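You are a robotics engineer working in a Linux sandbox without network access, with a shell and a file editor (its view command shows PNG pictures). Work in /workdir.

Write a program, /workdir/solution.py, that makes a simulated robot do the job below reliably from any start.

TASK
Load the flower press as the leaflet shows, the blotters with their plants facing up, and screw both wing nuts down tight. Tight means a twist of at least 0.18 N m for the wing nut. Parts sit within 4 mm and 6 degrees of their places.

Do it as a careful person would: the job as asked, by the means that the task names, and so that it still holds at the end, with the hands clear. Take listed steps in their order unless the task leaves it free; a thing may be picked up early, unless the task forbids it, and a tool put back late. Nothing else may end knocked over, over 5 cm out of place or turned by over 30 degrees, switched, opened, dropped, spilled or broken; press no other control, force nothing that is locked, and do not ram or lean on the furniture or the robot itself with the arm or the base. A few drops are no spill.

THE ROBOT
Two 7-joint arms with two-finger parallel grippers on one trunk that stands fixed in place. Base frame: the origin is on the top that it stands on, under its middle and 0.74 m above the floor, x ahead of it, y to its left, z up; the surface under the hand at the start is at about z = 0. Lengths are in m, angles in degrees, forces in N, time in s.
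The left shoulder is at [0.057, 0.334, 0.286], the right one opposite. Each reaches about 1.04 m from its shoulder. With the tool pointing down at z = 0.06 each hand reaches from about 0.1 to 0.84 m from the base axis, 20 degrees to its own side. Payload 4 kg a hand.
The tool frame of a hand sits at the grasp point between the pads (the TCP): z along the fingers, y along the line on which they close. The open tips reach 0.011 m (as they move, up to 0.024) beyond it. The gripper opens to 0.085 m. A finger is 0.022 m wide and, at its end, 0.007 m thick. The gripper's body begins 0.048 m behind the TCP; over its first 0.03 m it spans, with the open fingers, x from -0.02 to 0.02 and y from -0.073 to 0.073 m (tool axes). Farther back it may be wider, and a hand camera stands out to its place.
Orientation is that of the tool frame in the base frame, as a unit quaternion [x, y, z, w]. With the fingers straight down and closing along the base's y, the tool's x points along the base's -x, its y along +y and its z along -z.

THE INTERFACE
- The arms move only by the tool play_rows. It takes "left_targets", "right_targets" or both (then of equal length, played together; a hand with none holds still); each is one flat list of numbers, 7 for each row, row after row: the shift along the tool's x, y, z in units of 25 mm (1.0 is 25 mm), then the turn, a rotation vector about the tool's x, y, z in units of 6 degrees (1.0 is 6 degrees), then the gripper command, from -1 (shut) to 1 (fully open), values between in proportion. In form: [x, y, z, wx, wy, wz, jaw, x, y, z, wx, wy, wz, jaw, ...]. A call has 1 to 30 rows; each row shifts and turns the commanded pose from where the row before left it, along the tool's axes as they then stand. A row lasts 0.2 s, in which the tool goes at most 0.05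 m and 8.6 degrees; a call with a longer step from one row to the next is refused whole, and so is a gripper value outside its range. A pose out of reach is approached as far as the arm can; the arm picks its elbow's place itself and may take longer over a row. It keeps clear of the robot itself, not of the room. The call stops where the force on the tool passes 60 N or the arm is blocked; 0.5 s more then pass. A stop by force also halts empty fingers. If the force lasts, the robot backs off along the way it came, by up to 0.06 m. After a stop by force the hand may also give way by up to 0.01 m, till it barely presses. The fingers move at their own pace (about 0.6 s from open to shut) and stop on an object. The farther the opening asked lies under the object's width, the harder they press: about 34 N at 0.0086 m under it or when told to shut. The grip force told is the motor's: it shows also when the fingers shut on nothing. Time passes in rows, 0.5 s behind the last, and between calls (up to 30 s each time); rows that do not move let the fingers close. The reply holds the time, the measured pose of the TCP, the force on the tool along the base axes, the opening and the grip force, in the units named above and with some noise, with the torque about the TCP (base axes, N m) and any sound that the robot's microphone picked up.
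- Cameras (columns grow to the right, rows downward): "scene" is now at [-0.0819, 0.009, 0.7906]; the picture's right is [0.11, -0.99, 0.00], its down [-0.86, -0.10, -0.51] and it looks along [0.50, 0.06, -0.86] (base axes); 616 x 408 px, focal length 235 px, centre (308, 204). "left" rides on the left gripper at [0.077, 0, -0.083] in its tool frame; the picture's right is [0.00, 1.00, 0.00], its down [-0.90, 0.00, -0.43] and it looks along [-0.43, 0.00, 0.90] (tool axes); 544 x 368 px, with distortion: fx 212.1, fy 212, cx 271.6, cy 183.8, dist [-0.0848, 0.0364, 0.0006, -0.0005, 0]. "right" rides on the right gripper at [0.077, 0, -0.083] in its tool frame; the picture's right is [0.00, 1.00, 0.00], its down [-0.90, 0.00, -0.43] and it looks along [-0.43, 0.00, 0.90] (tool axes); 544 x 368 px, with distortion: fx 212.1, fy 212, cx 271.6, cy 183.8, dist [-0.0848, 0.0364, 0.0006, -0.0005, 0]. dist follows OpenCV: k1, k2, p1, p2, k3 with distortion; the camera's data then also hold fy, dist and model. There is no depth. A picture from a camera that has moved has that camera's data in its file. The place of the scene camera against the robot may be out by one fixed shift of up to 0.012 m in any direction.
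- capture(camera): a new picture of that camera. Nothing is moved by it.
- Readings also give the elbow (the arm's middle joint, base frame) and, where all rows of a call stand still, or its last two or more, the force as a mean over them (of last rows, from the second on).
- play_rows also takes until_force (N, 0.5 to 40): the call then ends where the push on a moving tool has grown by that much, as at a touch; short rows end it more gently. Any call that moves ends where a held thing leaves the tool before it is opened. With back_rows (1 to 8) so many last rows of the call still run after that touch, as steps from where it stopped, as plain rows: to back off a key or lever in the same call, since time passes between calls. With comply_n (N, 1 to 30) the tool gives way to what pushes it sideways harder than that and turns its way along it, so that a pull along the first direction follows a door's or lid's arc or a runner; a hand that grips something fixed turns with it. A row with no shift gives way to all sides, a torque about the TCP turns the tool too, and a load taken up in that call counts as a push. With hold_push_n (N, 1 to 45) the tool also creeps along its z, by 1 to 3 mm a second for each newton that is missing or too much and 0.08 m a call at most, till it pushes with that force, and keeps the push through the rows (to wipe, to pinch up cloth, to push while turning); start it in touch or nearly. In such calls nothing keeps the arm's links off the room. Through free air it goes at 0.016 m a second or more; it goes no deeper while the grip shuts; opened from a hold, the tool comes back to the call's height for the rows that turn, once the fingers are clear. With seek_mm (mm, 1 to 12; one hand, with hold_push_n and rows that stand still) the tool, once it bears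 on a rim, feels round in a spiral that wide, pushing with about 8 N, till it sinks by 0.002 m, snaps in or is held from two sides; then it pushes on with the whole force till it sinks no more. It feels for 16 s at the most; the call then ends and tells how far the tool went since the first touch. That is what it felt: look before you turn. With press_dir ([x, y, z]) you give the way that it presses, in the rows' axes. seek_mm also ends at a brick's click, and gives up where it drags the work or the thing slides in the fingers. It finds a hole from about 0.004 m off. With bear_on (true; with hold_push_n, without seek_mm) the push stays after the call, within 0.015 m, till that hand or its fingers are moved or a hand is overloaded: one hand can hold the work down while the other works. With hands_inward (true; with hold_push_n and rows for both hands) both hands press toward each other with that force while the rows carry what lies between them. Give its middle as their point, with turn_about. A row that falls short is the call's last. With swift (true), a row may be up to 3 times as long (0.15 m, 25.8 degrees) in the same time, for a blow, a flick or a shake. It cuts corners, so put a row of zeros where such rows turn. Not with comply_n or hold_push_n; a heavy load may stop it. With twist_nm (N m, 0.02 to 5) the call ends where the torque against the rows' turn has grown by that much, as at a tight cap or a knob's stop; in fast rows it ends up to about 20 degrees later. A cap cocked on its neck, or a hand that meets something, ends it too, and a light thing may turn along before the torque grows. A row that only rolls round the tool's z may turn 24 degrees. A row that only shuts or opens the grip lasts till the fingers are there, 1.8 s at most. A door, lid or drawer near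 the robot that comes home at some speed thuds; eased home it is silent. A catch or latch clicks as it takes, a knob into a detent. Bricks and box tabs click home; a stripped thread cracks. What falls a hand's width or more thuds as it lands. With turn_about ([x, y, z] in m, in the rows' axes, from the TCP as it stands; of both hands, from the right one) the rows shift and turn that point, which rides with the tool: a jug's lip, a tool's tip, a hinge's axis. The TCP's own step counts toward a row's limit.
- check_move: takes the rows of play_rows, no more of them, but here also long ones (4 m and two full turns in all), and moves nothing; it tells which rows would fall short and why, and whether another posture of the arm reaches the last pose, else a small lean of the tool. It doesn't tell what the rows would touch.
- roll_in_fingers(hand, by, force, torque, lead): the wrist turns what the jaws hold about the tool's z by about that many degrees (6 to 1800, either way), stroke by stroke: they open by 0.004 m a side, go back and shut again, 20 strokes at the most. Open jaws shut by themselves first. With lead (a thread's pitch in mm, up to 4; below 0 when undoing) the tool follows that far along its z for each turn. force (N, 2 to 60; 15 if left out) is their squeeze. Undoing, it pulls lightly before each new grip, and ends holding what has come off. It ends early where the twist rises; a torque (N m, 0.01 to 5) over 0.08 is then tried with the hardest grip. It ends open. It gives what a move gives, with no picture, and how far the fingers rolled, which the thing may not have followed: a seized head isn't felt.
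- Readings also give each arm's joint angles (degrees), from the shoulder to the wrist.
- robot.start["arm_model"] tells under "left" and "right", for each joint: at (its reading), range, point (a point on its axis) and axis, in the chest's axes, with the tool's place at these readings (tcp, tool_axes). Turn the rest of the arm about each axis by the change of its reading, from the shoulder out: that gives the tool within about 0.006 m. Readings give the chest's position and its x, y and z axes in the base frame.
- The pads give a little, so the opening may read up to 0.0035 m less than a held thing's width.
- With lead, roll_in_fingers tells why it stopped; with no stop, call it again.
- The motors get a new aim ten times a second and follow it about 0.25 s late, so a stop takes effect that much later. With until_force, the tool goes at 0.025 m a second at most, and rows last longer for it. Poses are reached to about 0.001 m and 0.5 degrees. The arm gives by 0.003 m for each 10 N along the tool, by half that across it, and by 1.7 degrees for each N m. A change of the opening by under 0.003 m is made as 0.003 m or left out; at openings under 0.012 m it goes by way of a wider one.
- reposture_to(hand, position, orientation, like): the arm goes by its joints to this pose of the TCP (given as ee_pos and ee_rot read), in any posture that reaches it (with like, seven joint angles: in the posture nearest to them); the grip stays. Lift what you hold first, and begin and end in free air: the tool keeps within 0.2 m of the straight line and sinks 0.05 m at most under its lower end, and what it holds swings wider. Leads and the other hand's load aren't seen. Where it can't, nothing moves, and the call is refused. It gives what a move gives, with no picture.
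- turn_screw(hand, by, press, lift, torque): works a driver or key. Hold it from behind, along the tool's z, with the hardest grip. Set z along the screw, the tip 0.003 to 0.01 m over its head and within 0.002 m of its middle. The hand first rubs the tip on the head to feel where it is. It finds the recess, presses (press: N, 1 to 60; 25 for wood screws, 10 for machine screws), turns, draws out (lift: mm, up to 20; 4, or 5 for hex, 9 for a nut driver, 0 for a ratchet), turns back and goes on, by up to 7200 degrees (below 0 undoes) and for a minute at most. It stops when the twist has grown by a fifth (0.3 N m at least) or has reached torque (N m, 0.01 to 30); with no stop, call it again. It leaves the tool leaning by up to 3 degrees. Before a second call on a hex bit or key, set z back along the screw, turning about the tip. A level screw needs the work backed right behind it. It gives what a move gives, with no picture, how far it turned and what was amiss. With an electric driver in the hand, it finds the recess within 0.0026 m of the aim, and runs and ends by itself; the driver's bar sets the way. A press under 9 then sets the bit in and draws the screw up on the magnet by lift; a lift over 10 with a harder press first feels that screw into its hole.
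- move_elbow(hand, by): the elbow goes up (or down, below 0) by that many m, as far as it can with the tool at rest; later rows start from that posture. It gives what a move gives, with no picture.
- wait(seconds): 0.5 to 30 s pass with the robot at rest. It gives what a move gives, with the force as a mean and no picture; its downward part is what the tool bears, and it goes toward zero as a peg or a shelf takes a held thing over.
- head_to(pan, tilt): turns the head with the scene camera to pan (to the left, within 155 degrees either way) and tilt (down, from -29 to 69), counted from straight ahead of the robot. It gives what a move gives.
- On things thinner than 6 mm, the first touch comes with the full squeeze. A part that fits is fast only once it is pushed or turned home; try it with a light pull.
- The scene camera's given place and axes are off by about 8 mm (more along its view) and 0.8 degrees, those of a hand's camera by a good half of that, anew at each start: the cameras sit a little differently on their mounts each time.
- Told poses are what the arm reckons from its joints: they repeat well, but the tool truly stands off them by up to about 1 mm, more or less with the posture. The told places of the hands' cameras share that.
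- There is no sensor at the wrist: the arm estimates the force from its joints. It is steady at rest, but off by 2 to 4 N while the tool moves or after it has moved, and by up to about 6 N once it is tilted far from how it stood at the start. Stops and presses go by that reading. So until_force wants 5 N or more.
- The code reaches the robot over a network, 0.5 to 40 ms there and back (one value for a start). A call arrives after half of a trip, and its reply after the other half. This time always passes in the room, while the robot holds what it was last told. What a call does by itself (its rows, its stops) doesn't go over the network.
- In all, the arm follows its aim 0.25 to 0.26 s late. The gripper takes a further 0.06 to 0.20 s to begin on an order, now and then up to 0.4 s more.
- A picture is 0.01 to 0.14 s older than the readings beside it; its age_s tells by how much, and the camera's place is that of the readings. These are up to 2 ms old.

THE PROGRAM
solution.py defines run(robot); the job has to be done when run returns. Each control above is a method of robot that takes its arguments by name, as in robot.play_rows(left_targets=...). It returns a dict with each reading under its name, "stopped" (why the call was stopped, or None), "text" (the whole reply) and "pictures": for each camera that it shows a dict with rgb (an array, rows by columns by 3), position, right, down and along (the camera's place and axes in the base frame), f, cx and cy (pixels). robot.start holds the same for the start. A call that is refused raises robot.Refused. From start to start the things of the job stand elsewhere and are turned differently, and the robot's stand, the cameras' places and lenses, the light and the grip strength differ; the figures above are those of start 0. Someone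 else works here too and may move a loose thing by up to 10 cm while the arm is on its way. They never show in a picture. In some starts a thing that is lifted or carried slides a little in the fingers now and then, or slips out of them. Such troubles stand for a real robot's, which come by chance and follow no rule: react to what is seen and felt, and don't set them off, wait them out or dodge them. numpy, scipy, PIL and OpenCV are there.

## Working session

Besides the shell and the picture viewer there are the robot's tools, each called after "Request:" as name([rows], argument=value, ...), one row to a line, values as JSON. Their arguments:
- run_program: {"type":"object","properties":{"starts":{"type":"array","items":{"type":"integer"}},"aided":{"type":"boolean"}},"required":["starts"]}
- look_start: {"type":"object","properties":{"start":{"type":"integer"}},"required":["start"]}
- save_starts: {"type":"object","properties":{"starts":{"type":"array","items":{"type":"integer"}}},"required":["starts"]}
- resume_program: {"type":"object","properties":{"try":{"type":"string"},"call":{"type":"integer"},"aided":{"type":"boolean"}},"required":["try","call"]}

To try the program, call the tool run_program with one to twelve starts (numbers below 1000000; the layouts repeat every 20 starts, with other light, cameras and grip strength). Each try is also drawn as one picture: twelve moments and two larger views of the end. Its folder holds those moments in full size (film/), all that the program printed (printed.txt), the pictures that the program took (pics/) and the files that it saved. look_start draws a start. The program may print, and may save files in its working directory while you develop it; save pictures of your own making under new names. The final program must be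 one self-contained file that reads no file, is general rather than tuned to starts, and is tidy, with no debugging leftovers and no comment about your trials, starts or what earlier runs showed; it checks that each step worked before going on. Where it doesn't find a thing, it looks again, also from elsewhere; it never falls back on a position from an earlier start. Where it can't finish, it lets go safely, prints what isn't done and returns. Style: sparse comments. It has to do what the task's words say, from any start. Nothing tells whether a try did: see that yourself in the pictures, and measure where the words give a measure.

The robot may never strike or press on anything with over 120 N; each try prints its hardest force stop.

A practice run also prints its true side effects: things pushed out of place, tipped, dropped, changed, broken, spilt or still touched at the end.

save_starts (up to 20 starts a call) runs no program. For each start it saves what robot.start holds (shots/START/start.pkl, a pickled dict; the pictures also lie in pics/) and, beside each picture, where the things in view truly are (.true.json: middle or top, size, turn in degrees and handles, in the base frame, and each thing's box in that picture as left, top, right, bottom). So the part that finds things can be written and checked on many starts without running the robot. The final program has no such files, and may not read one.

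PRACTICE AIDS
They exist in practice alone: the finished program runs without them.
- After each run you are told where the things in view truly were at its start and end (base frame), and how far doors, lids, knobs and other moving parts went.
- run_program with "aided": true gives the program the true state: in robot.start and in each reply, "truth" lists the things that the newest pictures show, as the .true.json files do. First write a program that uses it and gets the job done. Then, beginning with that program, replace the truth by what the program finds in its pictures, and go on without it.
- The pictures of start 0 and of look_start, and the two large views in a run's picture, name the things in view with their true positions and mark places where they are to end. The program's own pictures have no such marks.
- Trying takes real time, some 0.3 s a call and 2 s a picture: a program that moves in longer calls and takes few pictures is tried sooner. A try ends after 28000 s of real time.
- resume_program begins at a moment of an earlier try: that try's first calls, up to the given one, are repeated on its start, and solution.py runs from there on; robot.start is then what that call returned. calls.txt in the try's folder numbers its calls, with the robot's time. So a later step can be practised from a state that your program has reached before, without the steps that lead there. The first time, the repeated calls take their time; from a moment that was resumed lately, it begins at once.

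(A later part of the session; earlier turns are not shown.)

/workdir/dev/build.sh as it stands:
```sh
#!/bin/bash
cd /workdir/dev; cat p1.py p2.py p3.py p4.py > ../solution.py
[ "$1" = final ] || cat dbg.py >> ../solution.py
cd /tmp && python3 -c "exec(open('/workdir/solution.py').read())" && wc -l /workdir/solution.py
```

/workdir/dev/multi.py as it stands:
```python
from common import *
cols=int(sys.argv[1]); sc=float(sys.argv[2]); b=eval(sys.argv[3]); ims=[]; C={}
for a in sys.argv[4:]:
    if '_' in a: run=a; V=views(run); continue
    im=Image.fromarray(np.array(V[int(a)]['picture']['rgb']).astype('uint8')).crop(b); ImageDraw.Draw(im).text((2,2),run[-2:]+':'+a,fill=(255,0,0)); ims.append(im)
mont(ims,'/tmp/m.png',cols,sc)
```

```bash
cd /workdir/dev && ./build.sh final && cp ../solution.py final_v2.py && python3 -m pyflakes ../solution.py 2>&1 | head; awk 'length>120' ../solution.py | wc -l; grep -nE 'truth|open\(|pickle|_L\(' ../solution.py
```

```text
1364 /workdir/solution.py
python3.13: No module named pyflakes
0
```

Request:
run_program(starts=[2000,2001,2002,2003,2004,2005,2006,2007,2008,2009], aided=false)

```text
start 2000: the program ran to its end; ended at 928 s after 583 calls; force stops 0; side effects: none; picture: runs/051_start2000/film.png
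truly, at the start (base frame, m): corrugated card middle [0.56, 0.428, 0.016], turned -137.0 degrees; daisy blotter middle [0.255, 0.029, 0.016], turned -154.0 degrees; corrugated card middle [0.294, -0.052, 0.016], turned -154.0 degrees; fern blotter middle [0.622, 0.362, 0.016], turned -137.0 degrees; corrugated card middle [0.216, 0.11, 0.016], turned -154.0 degrees; press top board middle [0.683, 0.297, 0.02], turned -137.0 degrees; wing nut middle [0.427, 0.434, 0.009], turned 65.0 degrees; wing nut middle [0.413, 0.363, 0.009], turned 84.0 degrees; sheet rest middle [0.255, 0.029, 0.007], turned -154.0 degrees; press bottom board middle [0.453, 0.198, 0.032], turned -135.0 degrees; flower press leaflet middle [0.655, 0.041, 0.133], turned -137.0 degrees; sheet rest middle [0.622, 0.362, 0.007], turned -137.0 degrees; six-sided mold tube middle [0.117, -0.088, 0.038], turned -143.0 degrees; round mold tube middle [0.163, -0.191, 0.038], turned -135.0 degrees
truly, at the end (base frame, m): corrugated card middle [0.453, 0.197, 0.033], turned -135.0 degrees; corrugated card middle [0.453, 0.198, 0.019], turned -136.0 degrees; fern blotter middle [0.451, 0.197, 0.029], turned -135.0 degrees; press top board middle [0.452, 0.198, 0.041], turned -135.0 degrees; wing nut middle [0.502, 0.247, 0.056], turned -77.0 degrees; wing nut middle [0.403, 0.149, 0.056], turned -74.0 degrees; candle mold leaflet middle [0.133, -0.494, 0.133], turned -135.0 degrees; wick pin middle [-0.138, -0.491, 0.052], turned -135.0 degrees
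The press is loaded and both wing nuts are tight.

start 2001: the program ran to its end; ended at 1017 s after 632 calls; force stops 0; side effects: none; picture: runs/051_start2001/film.png
truly, at the start (base frame, m): corrugated card middle [0.553, 0.426, 0.016], turned -135.0 degrees; daisy blotter middle [0.259, 0.07, 0.016], turned -144.0 degrees; corrugated card middle [0.312, -0.004, 0.016], turned -144.0 degrees; fern blotter middle [0.617, 0.362, 0.016], turned -135.0 degrees; corrugated card middle [0.207, 0.143, 0.016], turned -144.0 degrees; press top board middle [0.432, 0.483, 0.006], turned -167.0 degrees; wing nut middle [0.475, 0.072, 0.009], turned 147.0 degrees; wing nut middle [0.581, 0.205, 0.009], turned -138.0 degrees; sheet rest middle [0.259, 0.07, 0.007], turned -144.0 degrees; flower press leaflet middle [0.653, 0.042, 0.133], turned -137.0 degrees; press bottom board middle [0.453, 0.198, 0.032], turned -135.0 degrees; sheet rest middle [0.617, 0.362, 0.007], turned -135.0 degrees; six-sided mold tube middle [0.117, -0.088, 0.038], turned -143.0 degrees; round mold tube middle [0.163, -0.191, 0.038], turned -135.0 degrees; square mold tube middle [0.064, -0.156, 0.038], turned -123.0 degrees
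truly, at the end (base frame, m): corrugated card middle [0.452, 0.197, 0.033], turned -135.0 degrees; daisy blotter middle [0.453, 0.198, 0.022], turned -135.0 degrees; corrugated card middle [0.453, 0.198, 0.019], turned -135.0 degrees; fern blotter middle [0.453, 0.197, 0.029], turned -135.0 degrees; corrugated card middle [0.453, 0.198, 0.026], turned -135.0 degrees; press top board middle [0.452, 0.196, 0.041], turned -135.0 degrees; wing nut middle [0.403, 0.149, 0.056], turned -34.0 degrees; wing nut middle [0.502, 0.247, 0.056], turned 77.0 degrees; candle mold leaflet middle [0.133, -0.494, 0.133], turned -135.0 degrees; wick pin middle [-0.138, -0.491, 0.052], turned -135.0 degrees
The press is loaded and both wing nuts are tight.

start 2002: the program ran to its end; ended at 1057 s after 650 calls; force stops 0; side effects: none; picture: runs/051_start2002/film.png
truly, at the start (base frame, m): corrugated card middle [0.229, 0.233, 0.016], turned -88.0 degrees; daisy blotter middle [0.272, -0.227, 0.016], turned -80.0 degrees; corrugated card middle [0.361, -0.212, 0.016], turned -80.0 degrees; fern blotter middle [0.319, 0.236, 0.016], turned -88.0 degrees; corrugated card middle [0.183, -0.242, 0.016], turned -80.0 degrees; press top board middle [0.39, 0.333, 0.015], turned -59.0 degrees; wing nut middle [0.087, 0.135, 0.009], turned 83.0 degrees; flower press leaflet middle [0.602, 0.01, 0.133], turned -91.0 degrees; press bottom board middle [0.33, 0.01, 0.032], turned -90.0 degrees; sheet rest middle [0.319, 0.236, 0.007], turned -88.0 degrees; sheet rest middle [0.272, -0.227, 0.007], turned -80.0 degrees; six-sided mold tube middle [0.295, -0.43, 0.038], turned -98.0 degrees; round mold tube middle [0.4, -0.47, 0.038], turned -90.0 degrees
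truly, at the end (base frame, m): daisy blotter middle [0.331, 0.01, 0.022], turned -90.0 degrees; corrugated card middle [0.33, 0.009, 0.019], turned -91.0 degrees; corrugated card middle [0.331, 0.01, 0.033], turned -91.0 degrees; press top board middle [0.331, 0.01, 0.041], turned -90.0 degrees; wing nut middle [0.33, -0.06, 0.056], turned -40.0 degrees; wing nut middle [0.33, 0.08, 0.056], turned 84.0 degrees; ark mast middle [0.1, 0.625, 0.068], turned -90.0 degrees; mast stand middle [0.1, 0.625, 0.011], turned -90.0 degrees; cabin roof middle [0.215, 0.68, 0.027], turned -90.0 degrees; purple peg doll middle [-0.03, 0.655, 0.027], turned 180.0 degrees; blue peg doll middle [-0.03, 0.735, 0.027], turned 180.0 degrees; wooden giraffe middle [0.04, 0.867, 0.042], turned -88.0 degrees; wick bar middle [0.225, -0.725, 0.007], turned -87.0 degrees; wooden sheep middle [-0.035, 0.889, 0.02], turned -97.0 degrees; ark leaflet middle [0.394, 0.8, 0.133], turned -90.0 degrees; square mold tube middle [0.305, -0.515, 0.038], turned -78.0 degrees
The press is loaded and both wing nuts are tight.

start 2003: the program ran to its end; ended at 1018 s after 620 calls; force stops 0; side effects: none; picture: runs/051_start2003/film.png
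truly, at the start (base frame, m): corrugated card middle [0.479, 0.412, 0.016], turned -119.0 degrees; daisy blotter middle [0.243, -0.033, 0.016], turned -135.0 degrees; corrugated card middle [0.307, -0.097, 0.016], turned -135.0 degrees; fern blotter middle [0.558, 0.368, 0.016], turned -119.0 degrees; corrugated card middle [0.18, 0.031, 0.016], turned -135.0 degrees; press top board middle [0.525, 0.113, 0.006], turned -139.0 degrees; wing nut middle [0.317, 0.207, 0.009], turned 9.0 degrees; wing nut middle [0.145, 0.19, 0.009], turned -54.0 degrees; press bottom board middle [0.417, 0.163, 0.032], turned -135.0 degrees; flower press leaflet middle [0.597, -0.035, 0.133], turned -137.0 degrees; sheet rest middle [0.243, -0.033, 0.007], turned -135.0 degrees; sheet rest middle [0.558, 0.368, 0.007], turned -119.0 degrees; six-sided mold tube middle [0.081, -0.124, 0.038], turned -143.0 degrees; round mold tube middle [0.127, -0.226, 0.038], turned -135.0 degrees
truly, at the end (base frame, m): corrugated card middle [0.418, 0.163, 0.033], turned -136.0 degrees; daisy blotter middle [0.418, 0.163, 0.022], turned -135.0 degrees; corrugated card middle [0.419, 0.163, 0.019], turned -135.0 degrees; press top board middle [0.419, 0.162, 0.041], turned -135.0 degrees; wing nut middle [0.367, 0.113, 0.056], turned -117.0 degrees; wing nut middle [0.467, 0.212, 0.056], turned 142.0 degrees; candle mold leaflet middle [0.098, -0.529, 0.133], turned -135.0 degrees; wick pin middle [-0.173, -0.527, 0.052], turned -135.0 degrees
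The press is loaded and both wing nuts are tight.

start 2004: the program ran to its end; ended at 964 s after 617 calls; force stops 0; side effects: none; picture: runs/051_start2004/film.png
truly, at the start (base frame, m): corrugated card middle [0.238, 0.283, 0.016], turned -84.0 degrees; daisy blotter middle [0.307, -0.252, 0.016], turned -102.0 degrees; corrugated card middle [0.395, -0.271, 0.016], turned -102.0 degrees; fern blotter middle [0.327, 0.291, 0.016], turned -84.0 degrees; corrugated card middle [0.219, -0.234, 0.016], turned -102.0 degrees; press top board middle [0.396, 0.271, 0.02], turned -75.0 degrees; wing nut middle [0.104, -0.085, 0.009], turned -147.0 degrees; flower press leaflet middle [0.591, 0.063, 0.133], turned -89.0 degrees; press bottom board middle [0.33, 0.01, 0.032], turned -90.0 degrees; sheet rest middle [0.307, -0.252, 0.007], turned -102.0 degrees; round mold tube middle [0.4, -0.47, 0.038], turned -90.0 degrees; six-sided mold tube middle [0.295, -0.43, 0.038], turned -98.0 degrees; sheet rest middle [0.328, 0.291, 0.007], turned -84.0 degrees; square mold tube middle [0.305, -0.515, 0.038], turned -78.0 degrees
truly, at the end (base frame, m): corrugated card middle [0.33, 0.009, 0.026], turned -89.0 degrees; daisy blotter middle [0.33, 0.01, 0.022], turned -90.0 degrees; corrugated card middle [0.329, 0.01, 0.019], turned -90.0 degrees; fern blotter middle [0.33, 0.011, 0.029], turned -89.0 degrees; corrugated card middle [0.33, 0.011, 0.033], turned -89.0 degrees; press top board middle [0.33, 0.012, 0.041], turned -90.0 degrees; wing nut middle [0.33, -0.06, 0.056], turned -127.0 degrees; wing nut middle [0.33, 0.08, 0.056], turned 73.0 degrees; mast stand middle [0.1, 0.625, 0.011], turned -90.0 degrees; cabin roof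 middle [0.215, 0.68, 0.027], turned -90.0 degrees; purple peg doll middle [-0.03, 0.655, 0.027], turned 180.0 degrees; blue peg doll middle [-0.03, 0.735, 0.027], turned 180.0 degrees; wooden giraffe middle [0.04, 0.867, 0.042], turned -88.0 degrees; wick bar middle [0.225, -0.725, 0.007], turned -87.0 degrees; wooden sheep middle [-0.035, 0.889, 0.02], turned -97.0 degrees; ark leaflet middle [0.394, 0.8, 0.133], turned -90.0 degrees
The press is loaded and both wing nuts are tight.

start 2005: the program ran to its end; ended at 1038 s after 638 calls; force stops 0; side effects: none; picture: runs/051_start2005/film.png
truly, at the start (base frame, m): corrugated card middle [0.227, 0.261, 0.016], turned -83.0 degrees; daisy blotter middle [0.299, -0.253, 0.016], turned -80.0 degrees; corrugated card middle [0.388, -0.238, 0.016], turned -80.0 degrees; fern blotter middle [0.317, 0.272, 0.016], turned -83.0 degrees; corrugated card middle [0.211, -0.268, 0.016], turned -80.0 degrees; press top board middle [0.406, 0.282, 0.02], turned -83.0 degrees; wing nut middle [0.22, -0.004, 0.009], turned 49.0 degrees; wing nut middle [0.431, 0.035, 0.009], turned 131.0 degrees; flower press leaflet middle [0.589, -0.041, 0.133], turned -90.0 degrees; round mold tube middle [0.4, -0.47, 0.038], turned -90.0 degrees; sheet rest middle [0.299, -0.253, 0.007], turned -80.0 degrees; press bottom board middle [0.33, 0.01, 0.032], turned -90.0 degrees; six-sided mold tube middle [0.295, -0.43, 0.038], turned -98.0 degrees; square mold tube middle [0.305, -0.515, 0.038], turned -78.0 degrees; sheet rest middle [0.317, 0.272, 0.007], turned -83.0 degrees
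truly, at the end (base frame, m): corrugated card middle [0.33, 0.009, 0.033], turned -90.0 degrees; daisy blotter middle [0.33, 0.011, 0.022], turned -90.0 degrees; corrugated card middle [0.33, 0.009, 0.019], turned -91.0 degrees; fern blotter middle [0.331, 0.011, 0.029], turned -91.0 degrees; press top board middle [0.33, 0.009, 0.041], turned -90.0 degrees; wing nut middle [0.33, 0.08, 0.056], turned -52.0 degrees; wing nut middle [0.33, -0.06, 0.056], turned -47.0 degrees; mast stand middle [0.1, 0.625, 0.011], turned -90.0 degrees; cabin roof middle [0.215, 0.68, 0.027], turned -90.0 degrees; purple peg doll middle [-0.03, 0.655, 0.027], turned 180.0 degrees; blue peg doll middle [-0.03, 0.735, 0.027], turned 180.0 degrees; wooden giraffe middle [0.04, 0.867, 0.042], turned -88.0 degrees; wick bar middle [0.225, -0.725, 0.007], turned -87.0 degrees; wooden sheep middle [-0.035, 0.889, 0.02], turned -97.0 degrees; ark leaflet middle [0.394, 0.8, 0.133], turned -90.0 degrees; square mold tube middle [0.305, -0.515, 0.038], turned -78.0 degrees
The press is loaded and both wing nuts are tight.

start 2006: the program ran to its end; ended at 962 s after 592 calls; force stops 0; side effects: none; picture: runs/051_start2006/film.png
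truly, at the start (base frame, m): corrugated card middle [0.51, 0.415, 0.016], turned -121.0 degrees; daisy blotter middle [0.218, -0.005, 0.016], turned -145.0 degrees; corrugated card middle [0.269, -0.079, 0.016], turned -145.0 degrees; fern blotter middle [0.587, 0.369, 0.016], turned -121.0 degrees; corrugated card middle [0.167, 0.069, 0.016], turned -145.0 degrees; press top board middle [0.664, 0.322, 0.02], turned -121.0 degrees; wing nut middle [0.488, 0.093, 0.009], turned 93.0 degrees; wing nut middle [0.564, 0.168, 0.009], turned -94.0 degrees; flower press leaflet middle [0.635, 0.015, 0.133], turned -138.0 degrees; sheet rest middle [0.587, 0.369, 0.007], turned -121.0 degrees; press bottom board middle [0.417, 0.163, 0.032], turned -135.0 degrees; sheet rest middle [0.218, -0.005, 0.007], turned -145.0 degrees; ark mast middle [0.689, 0.76, 0.068], turned -135.0 degrees; round mold tube middle [0.127, -0.226, 0.038], turned -135.0 degrees; six-sided mold tube middle [0.081, -0.124, 0.038], turned -143.0 degrees
truly, at the end (base frame, m): corrugated card middle [0.418, 0.162, 0.033], turned -135.0 degrees; daisy blotter middle [0.418, 0.162, 0.022], turned -135.0 degrees; corrugated card middle [0.418, 0.162, 0.019], turned -135.0 degrees; fern blotter middle [0.418, 0.162, 0.029], turned -135.0 degrees; corrugated card middle [0.419, 0.162, 0.026], turned -135.0 degrees; press top board middle [0.419, 0.162, 0.041], turned -135.0 degrees; wing nut middle [0.367, 0.114, 0.056], turned 50.0 degrees; wing nut middle [0.467, 0.212, 0.056], turned -105.0 degrees; candle mold leaflet middle [0.098, -0.529, 0.133], turned -135.0 degrees; wick pin middle [-0.173, -0.527, 0.052], turned -135.0 degrees
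The press is loaded and both wing nuts are tight.

start 2007: the program ran to its end; ended at 968 s after 618 calls; force stops 0; side effects: none; picture: runs/051_start2007/film.png
truly, at the start (base frame, m): corrugated card middle [0.169, 0.312, 0.016], turned -80.0 degrees; daisy blotter middle [0.336, -0.156, 0.016], turned -109.0 degrees; corrugated card middle [0.421, -0.186, 0.016], turned -109.0 degrees; fern blotter middle [0.257, 0.328, 0.016], turned -80.0 degrees; corrugated card middle [0.251, -0.126, 0.016], turned -109.0 degrees; press top board middle [0.346, 0.344, 0.02], turned -80.0 degrees; wing nut middle [0.193, 0.09, 0.009], turned -67.0 degrees; wing nut middle [0.246, 0.074, 0.009], turned 76.0 degrees; flower press leaflet middle [0.592, 0.121, 0.133], turned -91.0 degrees; sheet rest middle [0.336, -0.156, 0.007], turned -109.0 degrees; press bottom board middle [0.33, 0.11, 0.032], turned -90.0 degrees; sheet rest middle [0.257, 0.328, 0.007], turned -80.0 degrees; round mold tube middle [0.4, -0.37, 0.038], turned -90.0 degrees; six-sided mold tube middle [0.295, -0.33, 0.038], turned -98.0 degrees; square mold tube middle [0.305, -0.415, 0.038], turned -78.0 degrees
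truly, at the end (base frame, m): corrugated card middle [0.331, 0.111, 0.033], turned -90.0 degrees; corrugated card middle [0.33, 0.111, 0.019], turned -90.0 degrees; fern blotter middle [0.33, 0.111, 0.029], turned -90.0 degrees; corrugated card middle [0.33, 0.111, 0.026], turned -90.0 degrees; press top board middle [0.33, 0.112, 0.041], turned -90.0 degrees; wing nut middle [0.33, 0.18, 0.056], turned 138.0 degrees; wing nut middle [0.33, 0.04, 0.056], turned -34.0 degrees; ark mast middle [0.1, 0.725, 0.068], turned -90.0 degrees; mast stand middle [0.1, 0.725, 0.011], turned -90.0 degrees; purple peg doll middle [-0.03, 0.755, 0.027], turned 180.0 degrees; cabin roof middle [0.215, 0.78, 0.027], turned -90.0 degrees; wick bar middle [0.225, -0.625, 0.007], turned -87.0 degrees; ark leaflet middle [0.394, 0.9, 0.133], turned -90.0 degrees
The press is loaded and both wing nuts are tight.

start 2008: the program ran to its end; ended at 930 s after 583 calls; force stops 0; side effects: none; picture: runs/051_start2008/film.png
truly, at the start (base frame, m): corrugated card middle [0.495, 0.478, 0.016], turned -124.0 degrees; daisy blotter middle [0.21, 0.117, 0.016], turned -164.0 degrees; corrugated card middle [0.234, 0.03, 0.016], turned -164.0 degrees; fern blotter middle [0.57, 0.428, 0.016], turned -124.0 degrees; corrugated card middle [0.185, 0.204, 0.016], turned -164.0 degrees; press top board middle [0.645, 0.378, 0.02], turned -124.0 degrees; wing nut middle [0.571, 0.186, 0.009], turned -112.0 degrees; wing nut middle [0.545, 0.115, 0.009], turned -164.0 degrees; sheet rest middle [0.57, 0.428, 0.007], turned -124.0 degrees; press bottom board middle [0.453, 0.198, 0.032], turned -135.0 degrees; sheet rest middle [0.21, 0.117, 0.007], turned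 -164.0 degrees; flower press leaflet middle [0.663, 0.04, 0.133], turned -136.0 degrees; ark mast middle [0.725, 0.795, 0.068], turned -135.0 degrees; six-sided mold tube middle [0.117, -0.088, 0.038], turned -143.0 degrees; round mold tube middle [0.163, -0.191, 0.038], turned -135.0 degrees; mast stand middle [0.725, 0.795, 0.011], turned -135.0 degrees
truly, at the end (base frame, m): corrugated card middle [0.452, 0.197, 0.033], turned -135.0 degrees; daisy blotter middle [0.453, 0.197, 0.022], turned -135.0 degrees; corrugated card middle [0.452, 0.197, 0.026], turned -135.0 degrees; fern blotter middle [0.452, 0.197, 0.029], turned -135.0 degrees; corrugated card middle [0.454, 0.198, 0.019], turned -135.0 degrees; press top board middle [0.453, 0.197, 0.041], turned -135.0 degrees; wing nut middle [0.403, 0.149, 0.056], turned 90.0 degrees; wing nut middle [0.502, 0.247, 0.056], turned 75.0 degrees; candle mold leaflet middle [0.133, -0.494, 0.133], turned -135.0 degrees; wick pin middle [-0.138, -0.491, 0.052], turned -135.0 degrees
The press is loaded and both wing nuts are tight.

start 2009: the program ran to its end; ended at 984 s after 632 calls; force stops 0; side effects: none; picture: runs/051_start2009/film.png
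truly, at the start (base frame, m): corrugated card middle [0.535, 0.418, 0.016], turned -129.0 degrees; daisy blotter middle [0.182, 0.036, 0.016], turned -156.0 degrees; corrugated card middle [0.219, -0.046, 0.016], turned -156.0 degrees; fern blotter middle [0.605, 0.361, 0.016], turned -129.0 degrees; corrugated card middle [0.145, 0.118, 0.016], turned -156.0 degrees; press top board middle [0.8, 0.221, 0.006], turned -43.0 degrees; wing nut middle [0.415, 0.295, 0.009], turned 62.0 degrees; wing nut middle [0.479, 0.066, 0.009], turned -153.0 degrees; press bottom board middle [0.417, 0.163, 0.032], turned -135.0 degrees; flower press leaflet middle [0.6, -0.039, 0.133], turned -136.0 degrees; sheet rest middle [0.182, 0.036, 0.007], turned -156.0 degrees; six-sided mold tube middle [0.081, -0.124, 0.038], turned -143.0 degrees
truly, at the end (base frame, m): corrugated card middle [0.418, 0.164, 0.033], turned -135.0 degrees; daisy blotter middle [0.418, 0.164, 0.022], turned -135.0 degrees; corrugated card middle [0.419, 0.164, 0.019], turned -135.0 degrees; corrugated card middle [0.418, 0.164, 0.026], turned -135.0 degrees; press top board middle [0.418, 0.164, 0.041], turned 46.0 degrees; wing nut middle [0.368, 0.114, 0.056], turned -112.0 degrees; wing nut middle [0.467, 0.213, 0.056], turned 97.0 degrees; candle mold leaflet middle [0.098, -0.529, 0.133], turned -135.0 degrees; wick pin middle [-0.173, -0.527, 0.052], turned -135.0 degrees
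The press is loaded and both wing nuts are tight.
```

View /workdir/runs/051_start2009/film.png

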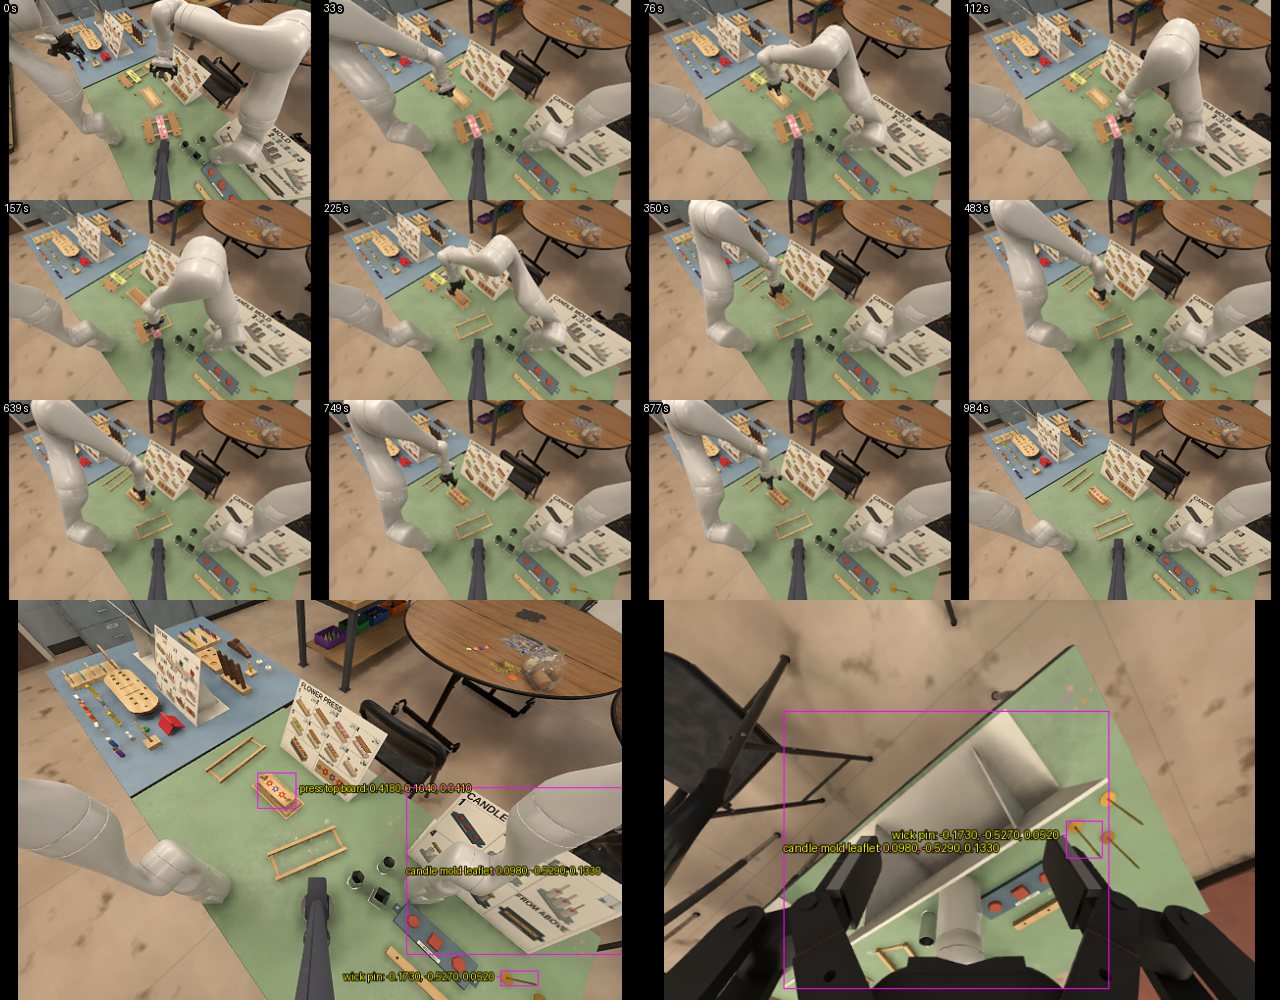

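```bash
cd /workdir/dev && python3 multi.py 3 1.2 '(0,0,544,368)' 043_start1022 1 2 3 5 6 7
```

```text
(no output)
```

View /tmp/m.png

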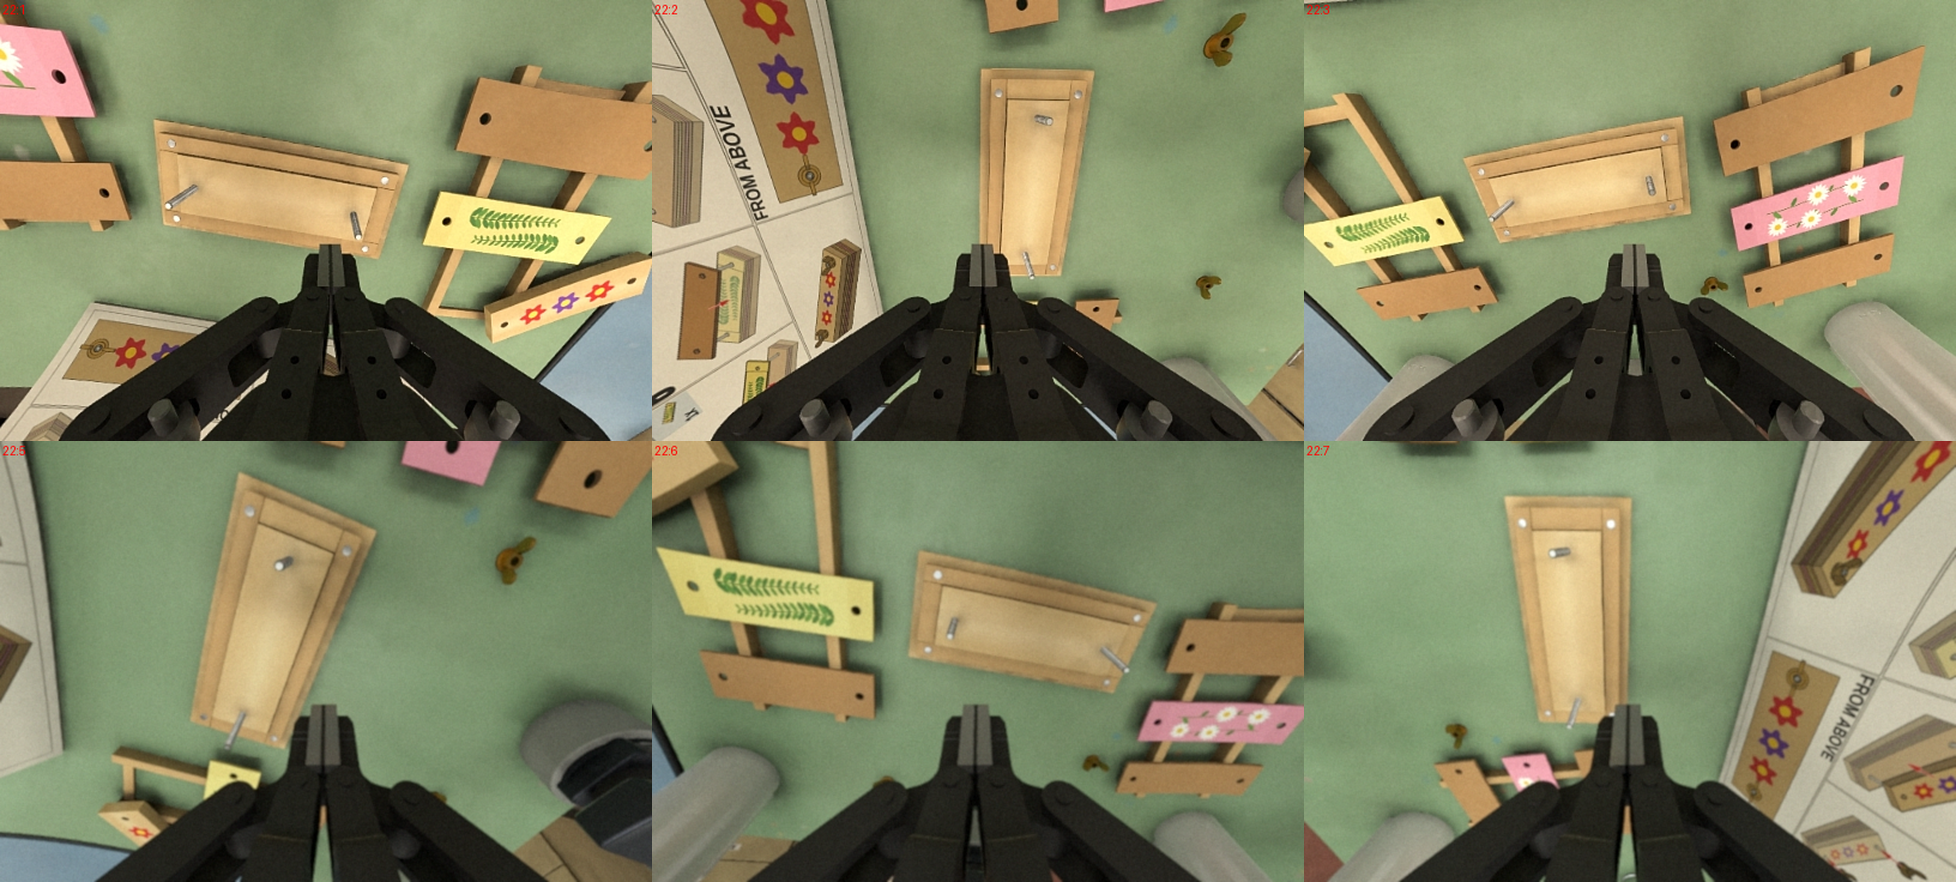

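Request:
run_program(starts=[2010,2011,2012,2013,2014,2015,2016,2017,2018,2019], aided=false)

```text
start 2010: the program ran to its end; ended at 966 s after 591 calls; force stops 0; side effects: none; picture: runs/052_start2010/film.png
truly, at the start (base frame, m): corrugated card middle [0.189, 0.721, 0.016], turned -97.0 degrees; daisy blotter middle [0.24, 0.199, 0.016], turned -83.0 degrees; corrugated card middle [0.329, 0.21, 0.016], turned -83.0 degrees; fern blotter middle [0.278, 0.71, 0.016], turned -97.0 degrees; corrugated card middle [0.15, 0.187, 0.016], turned -83.0 degrees; press top board middle [0.446, 0.727, 0.016], turned 166.0 degrees; wing nut middle [0.224, 0.33, 0.009], turned 17.0 degrees; wing nut middle [0.125, 0.563, 0.009], turned 165.0 degrees; round mold tube middle [0.35, -0.02, 0.038], turned -90.0 degrees; sheet rest middle [0.278, 0.71, 0.007], turned -97.0 degrees; six-sided mold tube middle [0.245, 0.02, 0.038], turned -98.0 degrees; square mold tube middle [0.255, -0.065, 0.038], turned -78.0 degrees; sheet rest middle [0.24, 0.199, 0.007], turned -83.0 degrees; candle mold leaflet middle [0.544, -0.255, 0.133], turned -90.0 degrees; ark mast middle [0.05, 1.075, 0.068], turned -90.0 degrees; press bottom board middle [0.28, 0.46, 0.032], turned -90.0 degrees
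truly, at the end (base frame, m): corrugated card middle [0.281, 0.46, 0.033], turned -91.0 degrees; daisy blotter middle [0.281, 0.46, 0.022], turned 89.0 degrees; fern blotter middle [0.282, 0.46, 0.029], turned -90.0 degrees; corrugated card middle [0.281, 0.459, 0.026], turned 90.0 degrees; press top board middle [0.281, 0.459, 0.041], turned -91.0 degrees; wing nut middle [0.281, 0.53, 0.056], turned -61.0 degrees; wing nut middle [0.28, 0.39, 0.056], turned 122.0 degrees; sheet rest middle [0.278, 0.709, 0.007], turned -97.0 degrees; press bottom board middle [0.28, 0.46, 0.032], turned -90.0 degrees
The press is loaded and both wing nuts are tight.

start 2011: the program ran to its end; ended at 1033 s after 660 calls; force stops 0; side effects: none; picture: runs/052_start2011/film.png
truly, at the start (base frame, m): corrugated card middle [0.178, 0.273, 0.016], turned -88.0 degrees; daisy blotter middle [0.152, -0.156, 0.016], turned -91.0 degrees; corrugated card middle [0.242, -0.158, 0.016], turned -91.0 degrees; fern blotter middle [0.268, 0.275, 0.016], turned -88.0 degrees; corrugated card middle [0.062, -0.155, 0.016], turned -91.0 degrees; press top board middle [0.358, 0.278, 0.02], turned -88.0 degrees; wing nut middle [0.051, 0.163, 0.009], turned 108.0 degrees; wing nut middle [0.166, 0.068, 0.009], turned 2.0 degrees; flower press leaflet middle [0.538, 0.049, 0.133], turned -86.0 degrees; sheet rest middle [0.268, 0.275, 0.007], turned -88.0 degrees; press bottom board middle [0.28, 0.06, 0.032], turned -90.0 degrees; grooved mullion middle [0.58, 0.701, 0.081], turned 90.0 degrees; round mold tube middle [0.35, -0.42, 0.038], turned -90.0 degrees
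truly, at the end (base frame, m): corrugated card middle [0.279, 0.06, 0.033], turned -90.0 degrees; daisy blotter middle [0.28, 0.059, 0.022], turned -90.0 degrees; corrugated card middle [0.279, 0.059, 0.019], turned -90.0 degrees; fern blotter middle [0.279, 0.06, 0.029], turned -90.0 degrees; corrugated card middle [0.28, 0.06, 0.026], turned -90.0 degrees; press top board middle [0.28, 0.06, 0.041], turned -90.0 degrees; wing nut middle [0.28, -0.01, 0.056], turned -26.0 degrees; wing nut middle [0.28, 0.13, 0.056], turned -33.0 degrees; ark mast middle [0.05, 0.675, 0.068], turned -90.0 degrees; cabin roof middle [0.165, 0.73, 0.027], turned -90.0 degrees; mast stand middle [0.05, 0.675, 0.011], turned -90.0 degrees; wick bar middle [0.175, -0.675, 0.007], turned -87.0 degrees; purple peg doll middle [-0.08, 0.705, 0.027], turned -180.0 degrees; ark leaflet middle [0.344, 0.85, 0.133], turned -90.0 degrees; square mold tube middle [0.255, -0.465, 0.038], turned -78.0 degrees; wick pin middle [0.35, -0.845, 0.052], turned -90.0 degrees
Setback: stopped in row 5 (right hand): the held thing left the tool; the commanded pose is now the measured one
The press is loaded and both wing nuts are tight.

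start 2012: the program ran to its end; ended at 1011 s after 621 calls; force stops 0; side effects: none; picture: runs/052_start2012/film.png
truly, at the start (base frame, m): corrugated card middle [0.241, 0.301, 0.016], turned -98.0 degrees; daisy blotter middle [0.299, -0.251, 0.016], turned -102.0 degrees; corrugated card middle [0.387, -0.27, 0.016], turned -102.0 degrees; fern blotter middle [0.33, 0.289, 0.016], turned -98.0 degrees; corrugated card middle [0.211, -0.233, 0.016], turned -102.0 degrees; press top board middle [0.168, 0.035, 0.006], turned -131.0 degrees; wing nut middle [0.441, 0.06, 0.009], turned 11.0 degrees; wing nut middle [0.149, 0.208, 0.009], turned -146.0 degrees; flower press leaflet middle [0.582, 0.007, 0.133], turned -89.0 degrees; press bottom board middle [0.33, 0.01, 0.032], turned -90.0 degrees; round mold tube middle [0.4, -0.47, 0.038], turned -90.0 degrees; sheet rest middle [0.299, -0.251, 0.007], turned -102.0 degrees; sheet rest middle [0.33, 0.289, 0.007], turned -98.0 degrees; six-sided mold tube middle [0.295, -0.43, 0.038], turned -98.0 degrees; square mold tube middle [0.305, -0.515, 0.038], turned -78.0 degrees
truly, at the end (base frame, m): corrugated card middle [0.33, 0.011, 0.033], turned -89.0 degrees; daisy blotter middle [0.33, 0.012, 0.022], turned -90.0 degrees; fern blotter middle [0.331, 0.011, 0.029], turned -90.0 degrees; corrugated card middle [0.331, 0.011, 0.026], turned -90.0 degrees; press top board middle [0.329, 0.011, 0.041], turned -90.0 degrees; wing nut middle [0.33, 0.08, 0.056], turned -16.0 degrees; wing nut middle [0.33, -0.06, 0.056], turned 136.0 degrees; mast stand middle [0.1, 0.625, 0.011], turned -90.0 degrees; cabin roof middle [0.215, 0.68, 0.027], turned -90.0 degrees; purple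 peg doll middle [-0.03, 0.655, 0.027], turned 180.0 degrees; wick bar middle [0.225, -0.725, 0.007], turned -87.0 degrees; ark leaflet middle [0.394, 0.8, 0.133], turned -90.0 degrees; square mold tube middle [0.305, -0.515, 0.038], turned -78.0 degrees; six-sided mold tube middle [0.295, -0.43, 0.038], turned -98.0 degrees
The press is loaded and both wing nuts are tight.

start 2013: the program ran to its end; ended at 1001 s after 639 calls; force stops 0; side effects: none; picture: runs/052_start2013/film.png
truly, at the start (base frame, m): corrugated card middle [0.547, 0.406, 0.016], turned -123.0 degrees; daisy blotter middle [0.252, -0.008, 0.016], turned -142.0 degrees; corrugated card middle [0.307, -0.079, 0.016], turned -142.0 degrees; fern blotter middle [0.622, 0.356, 0.016], turned -123.0 degrees; corrugated card middle [0.197, 0.063, 0.016], turned -142.0 degrees; press top board middle [0.508, 0.11, 0.006], turned -119.0 degrees; wing nut middle [0.415, -0.013, 0.009], turned -146.0 degrees; flower press leaflet middle [0.604, -0.024, 0.133], turned -135.0 degrees; sheet rest middle [0.622, 0.356, 0.007], turned -123.0 degrees; sheet rest middle [0.252, -0.008, 0.007], turned -142.0 degrees; press bottom board middle [0.417, 0.163, 0.032], turned -135.0 degrees; round mold tube middle [0.127, -0.226, 0.038], turned -135.0 degrees; six-sided mold tube middle [0.081, -0.124, 0.038], turned -143.0 degrees
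truly, at the end (base frame, m): corrugated card middle [0.416, 0.162, 0.033], turned -135.0 degrees; corrugated card middle [0.416, 0.163, 0.026], turned -135.0 degrees; press top board middle [0.417, 0.164, 0.041], turned -135.0 degrees; wing nut middle [0.367, 0.113, 0.056], turned -34.0 degrees; candle mold leaflet middle [0.098, -0.529, 0.133], turned -135.0 degrees; wick pin middle [-0.173, -0.527, 0.052], turned -135.0 degrees
The press is loaded and both wing nuts are tight.

start 2014: the program ran to its end; ended at 933 s after 599 calls; force stops 0; side effects: none; picture: runs/052_start2014/film.png
truly, at the start (base frame, m): corrugated card middle [0.585, 0.502, 0.016], turned -111.0 degrees; daisy blotter middle [0.306, 0.109, 0.016], turned -129.0 degrees; corrugated card middle [0.375, 0.052, 0.016], turned -129.0 degrees; fern blotter middle [0.669, 0.47, 0.016], turned -111.0 degrees; corrugated card middle [0.236, 0.166, 0.016], turned -129.0 degrees; press top board middle [0.389, 0.538, 0.006], turned 81.0 degrees; wing nut middle [0.347, 0.336, 0.009], turned -78.0 degrees; wing nut middle [0.55, 0.142, 0.009], turned 139.0 degrees; sheet rest middle [0.306, 0.109, 0.007], turned -129.0 degrees; six-sided mold tube middle [0.187, -0.018, 0.038], turned -143.0 degrees; round mold tube middle [0.233, -0.12, 0.038], turned -135.0 degrees; sheet rest middle [0.669, 0.47, 0.007], turned -111.0 degrees; flower press leaflet middle [0.645, 0.019, 0.133], turned -136.0 degrees; square mold tube middle [0.134, -0.085, 0.038], turned -123.0 degrees; press bottom board middle [0.523, 0.269, 0.032], turned -135.0 degrees
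truly, at the end (base frame, m): corrugated card middle [0.524, 0.268, 0.033], turned -135.0 degrees; corrugated card middle [0.525, 0.268, 0.019], turned -135.0 degrees; fern blotter middle [0.524, 0.268, 0.029], turned -135.0 degrees; corrugated card middle [0.524, 0.269, 0.026], turned 45.0 degrees; press top board middle [0.524, 0.268, 0.041], turned 45.0 degrees; wing nut middle [0.573, 0.318, 0.056], turned -92.0 degrees; wing nut middle [0.473, 0.219, 0.056], turned 91.0 degrees; candle mold leaflet middle [0.204, -0.423, 0.133], turned -135.0 degrees; wick pin middle [-0.067, -0.421, 0.052], turned -135.0 degrees
The press is loaded and both wing nuts are tight.

start 2015: the program ran to its end; ended at 1088 s after 686 calls; force stops 0; side effects: none; picture: runs/052_start2015/film.png
truly, at the start (base frame, m): corrugated card middle [0.264, 0.697, 0.016], turned -101.0 degrees; daisy blotter middle [0.205, 0.168, 0.016], turned -92.0 degrees; corrugated card middle [0.295, 0.164, 0.016], turned -92.0 degrees; fern blotter middle [0.352, 0.68, 0.016], turned -101.0 degrees; corrugated card middle [0.115, 0.171, 0.016], turned -92.0 degrees; press top board middle [0.441, 0.662, 0.02], turned -101.0 degrees; wing nut middle [0.377, 0.439, 0.009], turned -83.0 degrees; wing nut middle [0.407, 0.374, 0.009], turned -100.0 degrees; round mold tube middle [0.35, -0.07, 0.038], turned -90.0 degrees; six-sided mold tube middle [0.245, -0.03, 0.038], turned -98.0 degrees; square mold tube middle [0.255, -0.115, 0.038], turned -78.0 degrees; sheet rest middle [0.352, 0.68, 0.007], turned -101.0 degrees; sheet rest middle [0.205, 0.168, 0.007], turned -92.0 degrees; ark mast middle [0.05, 1.025, 0.068], turned -90.0 degrees; cabin roof middle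 [0.165, 1.08, 0.027], turned -90.0 degrees; mast stand middle [0.05, 1.025, 0.011], turned -90.0 degrees
truly, at the end (base frame, m): corrugated card middle [0.281, 0.411, 0.033], turned -90.0 degrees; daisy blotter middle [0.281, 0.41, 0.022], turned 90.0 degrees; corrugated card middle [0.281, 0.41, 0.019], turned 90.0 degrees; fern blotter middle [0.281, 0.411, 0.029], turned -90.0 degrees; corrugated card middle [0.28, 0.41, 0.026], turned 90.0 degrees; press top board middle [0.28, 0.41, 0.041], turned -90.0 degrees; wing nut middle [0.28, 0.34, 0.056], turned 104.0 degrees; wing nut middle [0.28, 0.48, 0.056], turned 127.0 degrees; sheet rest middle [0.351, 0.68, 0.007], turned -101.0 degrees; wick pin middle [0.35, -0.495, 0.052], turned -90.0 degrees
The press is loaded and both wing nuts are tight.

start 2016: the program ran to its end; ended at 944 s after 584 calls; force stops 0; side effects: none; picture: runs/052_start2016/film.png
truly, at the start (base frame, m): corrugated card middle [0.586, 0.51, 0.016], turned -117.0 degrees; daisy blotter middle [0.333, 0.09, 0.016], turned -129.0 degrees; corrugated card middle [0.403, 0.033, 0.016], turned -129.0 degrees; fern blotter middle [0.666, 0.469, 0.016], turned -117.0 degrees; corrugated card middle [0.263, 0.146, 0.016], turned -129.0 degrees; press top board middle [0.548, 0.626, 0.006], turned -140.0 degrees; wing nut middle [0.387, 0.313, 0.009], turned -163.0 degrees; wing nut middle [0.507, 0.121, 0.009], turned 67.0 degrees; sheet rest middle [0.333, 0.09, 0.007], turned -129.0 degrees; six-sided mold tube middle [0.187, -0.018, 0.038], turned -143.0 degrees; round mold tube middle [0.233, -0.12, 0.038], turned -135.0 degrees; square mold tube middle [0.134, -0.085, 0.038], turned -123.0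 degrees; flower press leaflet middle [0.703, 0.099, 0.133], turned -134.0 degrees; press bottom board middle [0.523, 0.269, 0.032], turned -135.0 degrees; sheet rest middle [0.666, 0.469, 0.007], turned -117.0 degrees
truly, at the end (base frame, m): corrugated card middle [0.522, 0.268, 0.033], turned -135.0 degrees; daisy blotter middle [0.523, 0.267, 0.022], turned 45.0 degrees; corrugated card middle [0.523, 0.267, 0.019], turned 45.0 degrees; fern blotter middle [0.523, 0.267, 0.029], turned -135.0 degrees; corrugated card middle [0.523, 0.267, 0.026], turned 45.0 degrees; press top board middle [0.524, 0.268, 0.041], turned -135.0 degrees; wing nut middle [0.473, 0.219, 0.056], turned 75.0 degrees; wing nut middle [0.573, 0.318, 0.056], turned 59.0 degrees; candle mold leaflet middle [0.204, -0.423, 0.133], turned -135.0 degrees; wick pin middle [-0.067, -0.421, 0.052], turned -135.0 degrees
The press is loaded and both wing nuts are tight.

start 2017: the program ran to its end; ended at 979 s after 600 calls; force stops 0; side effects: none; picture: runs/052_start2017/film.png
truly, at the start (base frame, m): corrugated card middle [0.198, 0.298, 0.016], turned -98.0 degrees; daisy blotter middle [0.302, -0.248, 0.016], turned -75.0 degrees; corrugated card middle [0.39, -0.225, 0.016], turned -75.0 degrees; fern blotter middle [0.287, 0.285, 0.016], turned -98.0 degrees; corrugated card middle [0.215, -0.271, 0.016], turned -75.0 degrees; press top board middle [0.377, 0.273, 0.02], turned -98.0 degrees; wing nut middle [0.43, 0.073, 0.009], turned -93.0 degrees; flower press leaflet middle [0.588, -0.035, 0.133], turned -87.0 degrees; press bottom board middle [0.33, 0.01, 0.032], turned -90.0 degrees; sheet rest middle [0.287, 0.285, 0.007], turned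 -98.0 degrees; round mold tube middle [0.4, -0.47, 0.038], turned -90.0 degrees; sheet rest middle [0.302, -0.248, 0.007], turned -75.0 degrees; six-sided mold tube middle [0.295, -0.43, 0.038], turned -98.0 degrees; square mold tube middle [0.305, -0.515, 0.038], turned -78.0 degrees
truly, at the end (base frame, m): corrugated card middle [0.329, 0.01, 0.026], turned -90.0 degrees; daisy blotter middle [0.329, 0.01, 0.022], turned -90.0 degrees; corrugated card middle [0.33, 0.01, 0.019], turned -90.0 degrees; fern blotter middle [0.329, 0.01, 0.029], turned -90.0 degrees; corrugated card middle [0.329, 0.011, 0.033], turned -90.0 degrees; press top board middle [0.329, 0.01, 0.041], turned -90.0 degrees; wing nut middle [0.33, -0.06, 0.056], turned -143.0 degrees; wing nut middle [0.33, 0.08, 0.056], turned 69.0 degrees; ark mast middle [0.1, 0.625, 0.068], turned -90.0 degrees; mast stand middle [0.1, 0.625, 0.011], turned -90.0 degrees; cabin roof middle [0.215, 0.68, 0.027], turned -90.0 degrees; purple peg doll middle [-0.03, 0.655, 0.027], turned 180.0 degrees; blue peg doll middle [-0.03, 0.735, 0.027], turned 180.0 degrees; wooden giraffe middle [0.04, 0.867, 0.042], turned -88.0 degrees; wick bar middle [0.225, -0.725, 0.007], turned -87.0 degrees; wooden sheep middle [-0.035, 0.889, 0.02], turned -97.0 degrees
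The press is loaded and both wing nuts are tight.

start 2018: the program ran to its end; ended at 1386 s after 956 calls; force stops 0; side effects: none; picture: runs/052_start2018/film.png
truly, at the start (base frame, m): corrugated card middle [0.223, 0.303, 0.016], turned -101.0 degrees; daisy blotter middle [0.334, -0.251, 0.016], turned -91.0 degrees; corrugated card middle [0.424, -0.253, 0.016], turned -91.0 degrees; fern blotter middle [0.311, 0.285, 0.016], turned -101.0 degrees; corrugated card middle [0.244, -0.249, 0.016], turned -91.0 degrees; press top board middle [0.451, 0.318, 0.017], turned 152.0 degrees; wing nut middle [0.464, -0.034, 0.009], turned 72.0 degrees; wing nut middle [0.179, -0.096, 0.009], turned 2.0 degrees; flower press leaflet middle [0.598, -0.017, 0.133], turned -89.0 degrees; press bottom board middle [0.33, 0.01, 0.032], turned -90.0 degrees; sheet rest middle [0.334, -0.251, 0.007], turned -91.0 degrees; round mold tube middle [0.4, -0.47, 0.038], turned -90.0 degrees; sheet rest middle [0.311, 0.285, 0.007], turned -101.0 degrees; six-sided mold tube middle [0.295, -0.43, 0.038], turned -98.0 degrees; square mold tube middle [0.305, -0.515, 0.038], turned -78.0 degrees
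truly, at the end (base frame, m): corrugated card middle [0.331, 0.009, 0.026], turned -91.0 degrees; daisy blotter middle [0.33, 0.009, 0.022], turned -90.0 degrees; corrugated card middle [0.33, 0.009, 0.019], turned -90.0 degrees; fern blotter middle [0.331, 0.009, 0.029], turned -90.0 degrees; corrugated card middle [0.33, 0.01, 0.033], turned -91.0 degrees; press top board middle [0.331, 0.01, 0.041], turned 89.0 degrees; wing nut middle [0.33, -0.06, 0.056], turned 23.0 degrees; wing nut middle [0.33, 0.08, 0.056], turned 38.0 degrees; ark mast middle [0.1, 0.625, 0.068], turned -90.0 degrees; mast stand middle [0.1, 0.625, 0.011], turned -90.0 degrees; purple peg doll middle [-0.03, 0.655, 0.027], turned 180.0 degrees; blue peg doll middle [-0.03, 0.735, 0.027], turned 180.0 degrees; wooden giraffe middle [0.04, 0.867, 0.042], turned -88.0 degrees; wick bar middle [0.225, -0.725, 0.007], turned -87.0 degrees; wooden sheep middle [-0.035, 0.889, 0.02], turned -97.0 degrees; ark leaflet middle [0.394, 0.8, 0.133], turned -90.0 degrees
Setback: stopped in row 8 (left hand): the held thing left the tool; the commanded pose is now the measured one
Setback: stopped in row 10 (left hand): the held thing left the tool; the commanded pose is now the measured one
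The press is loaded and both wing nuts are tight.

start 2019: the program ran to its end; ended at 997 s after 628 calls; force stops 0; side effects: none; picture: runs/052_start2019/film.png
truly, at the start (base frame, m): corrugated card middle [0.198, 0.246, 0.016], turned -87.0 degrees; daisy blotter middle [0.272, -0.241, 0.016], turned -111.0 degrees; corrugated card middle [0.356, -0.274, 0.016], turned -111.0 degrees; fern blotter middle [0.287, 0.251, 0.016], turned -87.0 degrees; corrugated card middle [0.188, -0.209, 0.016], turned -111.0 degrees; press top board middle [0.411, 0.233, 0.02], turned -79.0 degrees; wing nut middle [0.446, 0.109, 0.009], turned -152.0 degrees; wing nut middle [0.428, -0.049, 0.009], turned 134.0 degrees; flower press leaflet middle [0.588, 0.004, 0.133], turned -89.0 degrees; sheet rest middle [0.272, -0.241, 0.007], turned -111.0 degrees; press bottom board middle [0.33, 0.01, 0.032], turned -90.0 degrees; sheet rest middle [0.287, 0.251, 0.007], turned -87.0 degrees; six-sided mold tube middle [0.295, -0.43, 0.038], turned -98.0 degrees; round mold tube middle [0.4, -0.47, 0.038], turned -90.0 degrees; square mold tube middle [0.305, -0.515, 0.038], turned -78.0 degrees
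truly, at the end (base frame, m): corrugated card middle [0.33, 0.009, 0.026], turned -89.0 degrees; daisy blotter middle [0.33, 0.012, 0.022], turned -90.0 degrees; corrugated card middle [0.329, 0.01, 0.019], turned -90.0 degrees; fern blotter middle [0.33, 0.011, 0.029], turned -89.0 degrees; corrugated card middle [0.331, 0.012, 0.033], turned -90.0 degrees; press top board middle [0.33, 0.012, 0.041], turned -89.0 degrees; wing nut middle [0.33, -0.06, 0.056], turned -130.0 degrees; wing nut middle [0.33, 0.08, 0.056], turned 77.0 degrees; mast stand middle [0.1, 0.625, 0.011], turned -90.0 degrees; cabin roof middle [0.215, 0.68, 0.027], turned -90.0 degrees; purple peg doll middle [-0.03, 0.655, 0.027], turned -180.0 degrees; blue peg doll middle [-0.03, 0.735, 0.027], turned -180.0 degrees; wick bar middle [0.225, -0.725, 0.007], turned -87.0 degrees; ark leaflet middle [0.394, 0.8, 0.133], turned -90.0 degrees; square mold tube middle [0.305, -0.515, 0.038], turned -78.0 degrees; six-sided mold tube middle [0.295, -0.43, 0.038], turned -98.0 degrees
The press is loaded and both wing nuts are tight.
```

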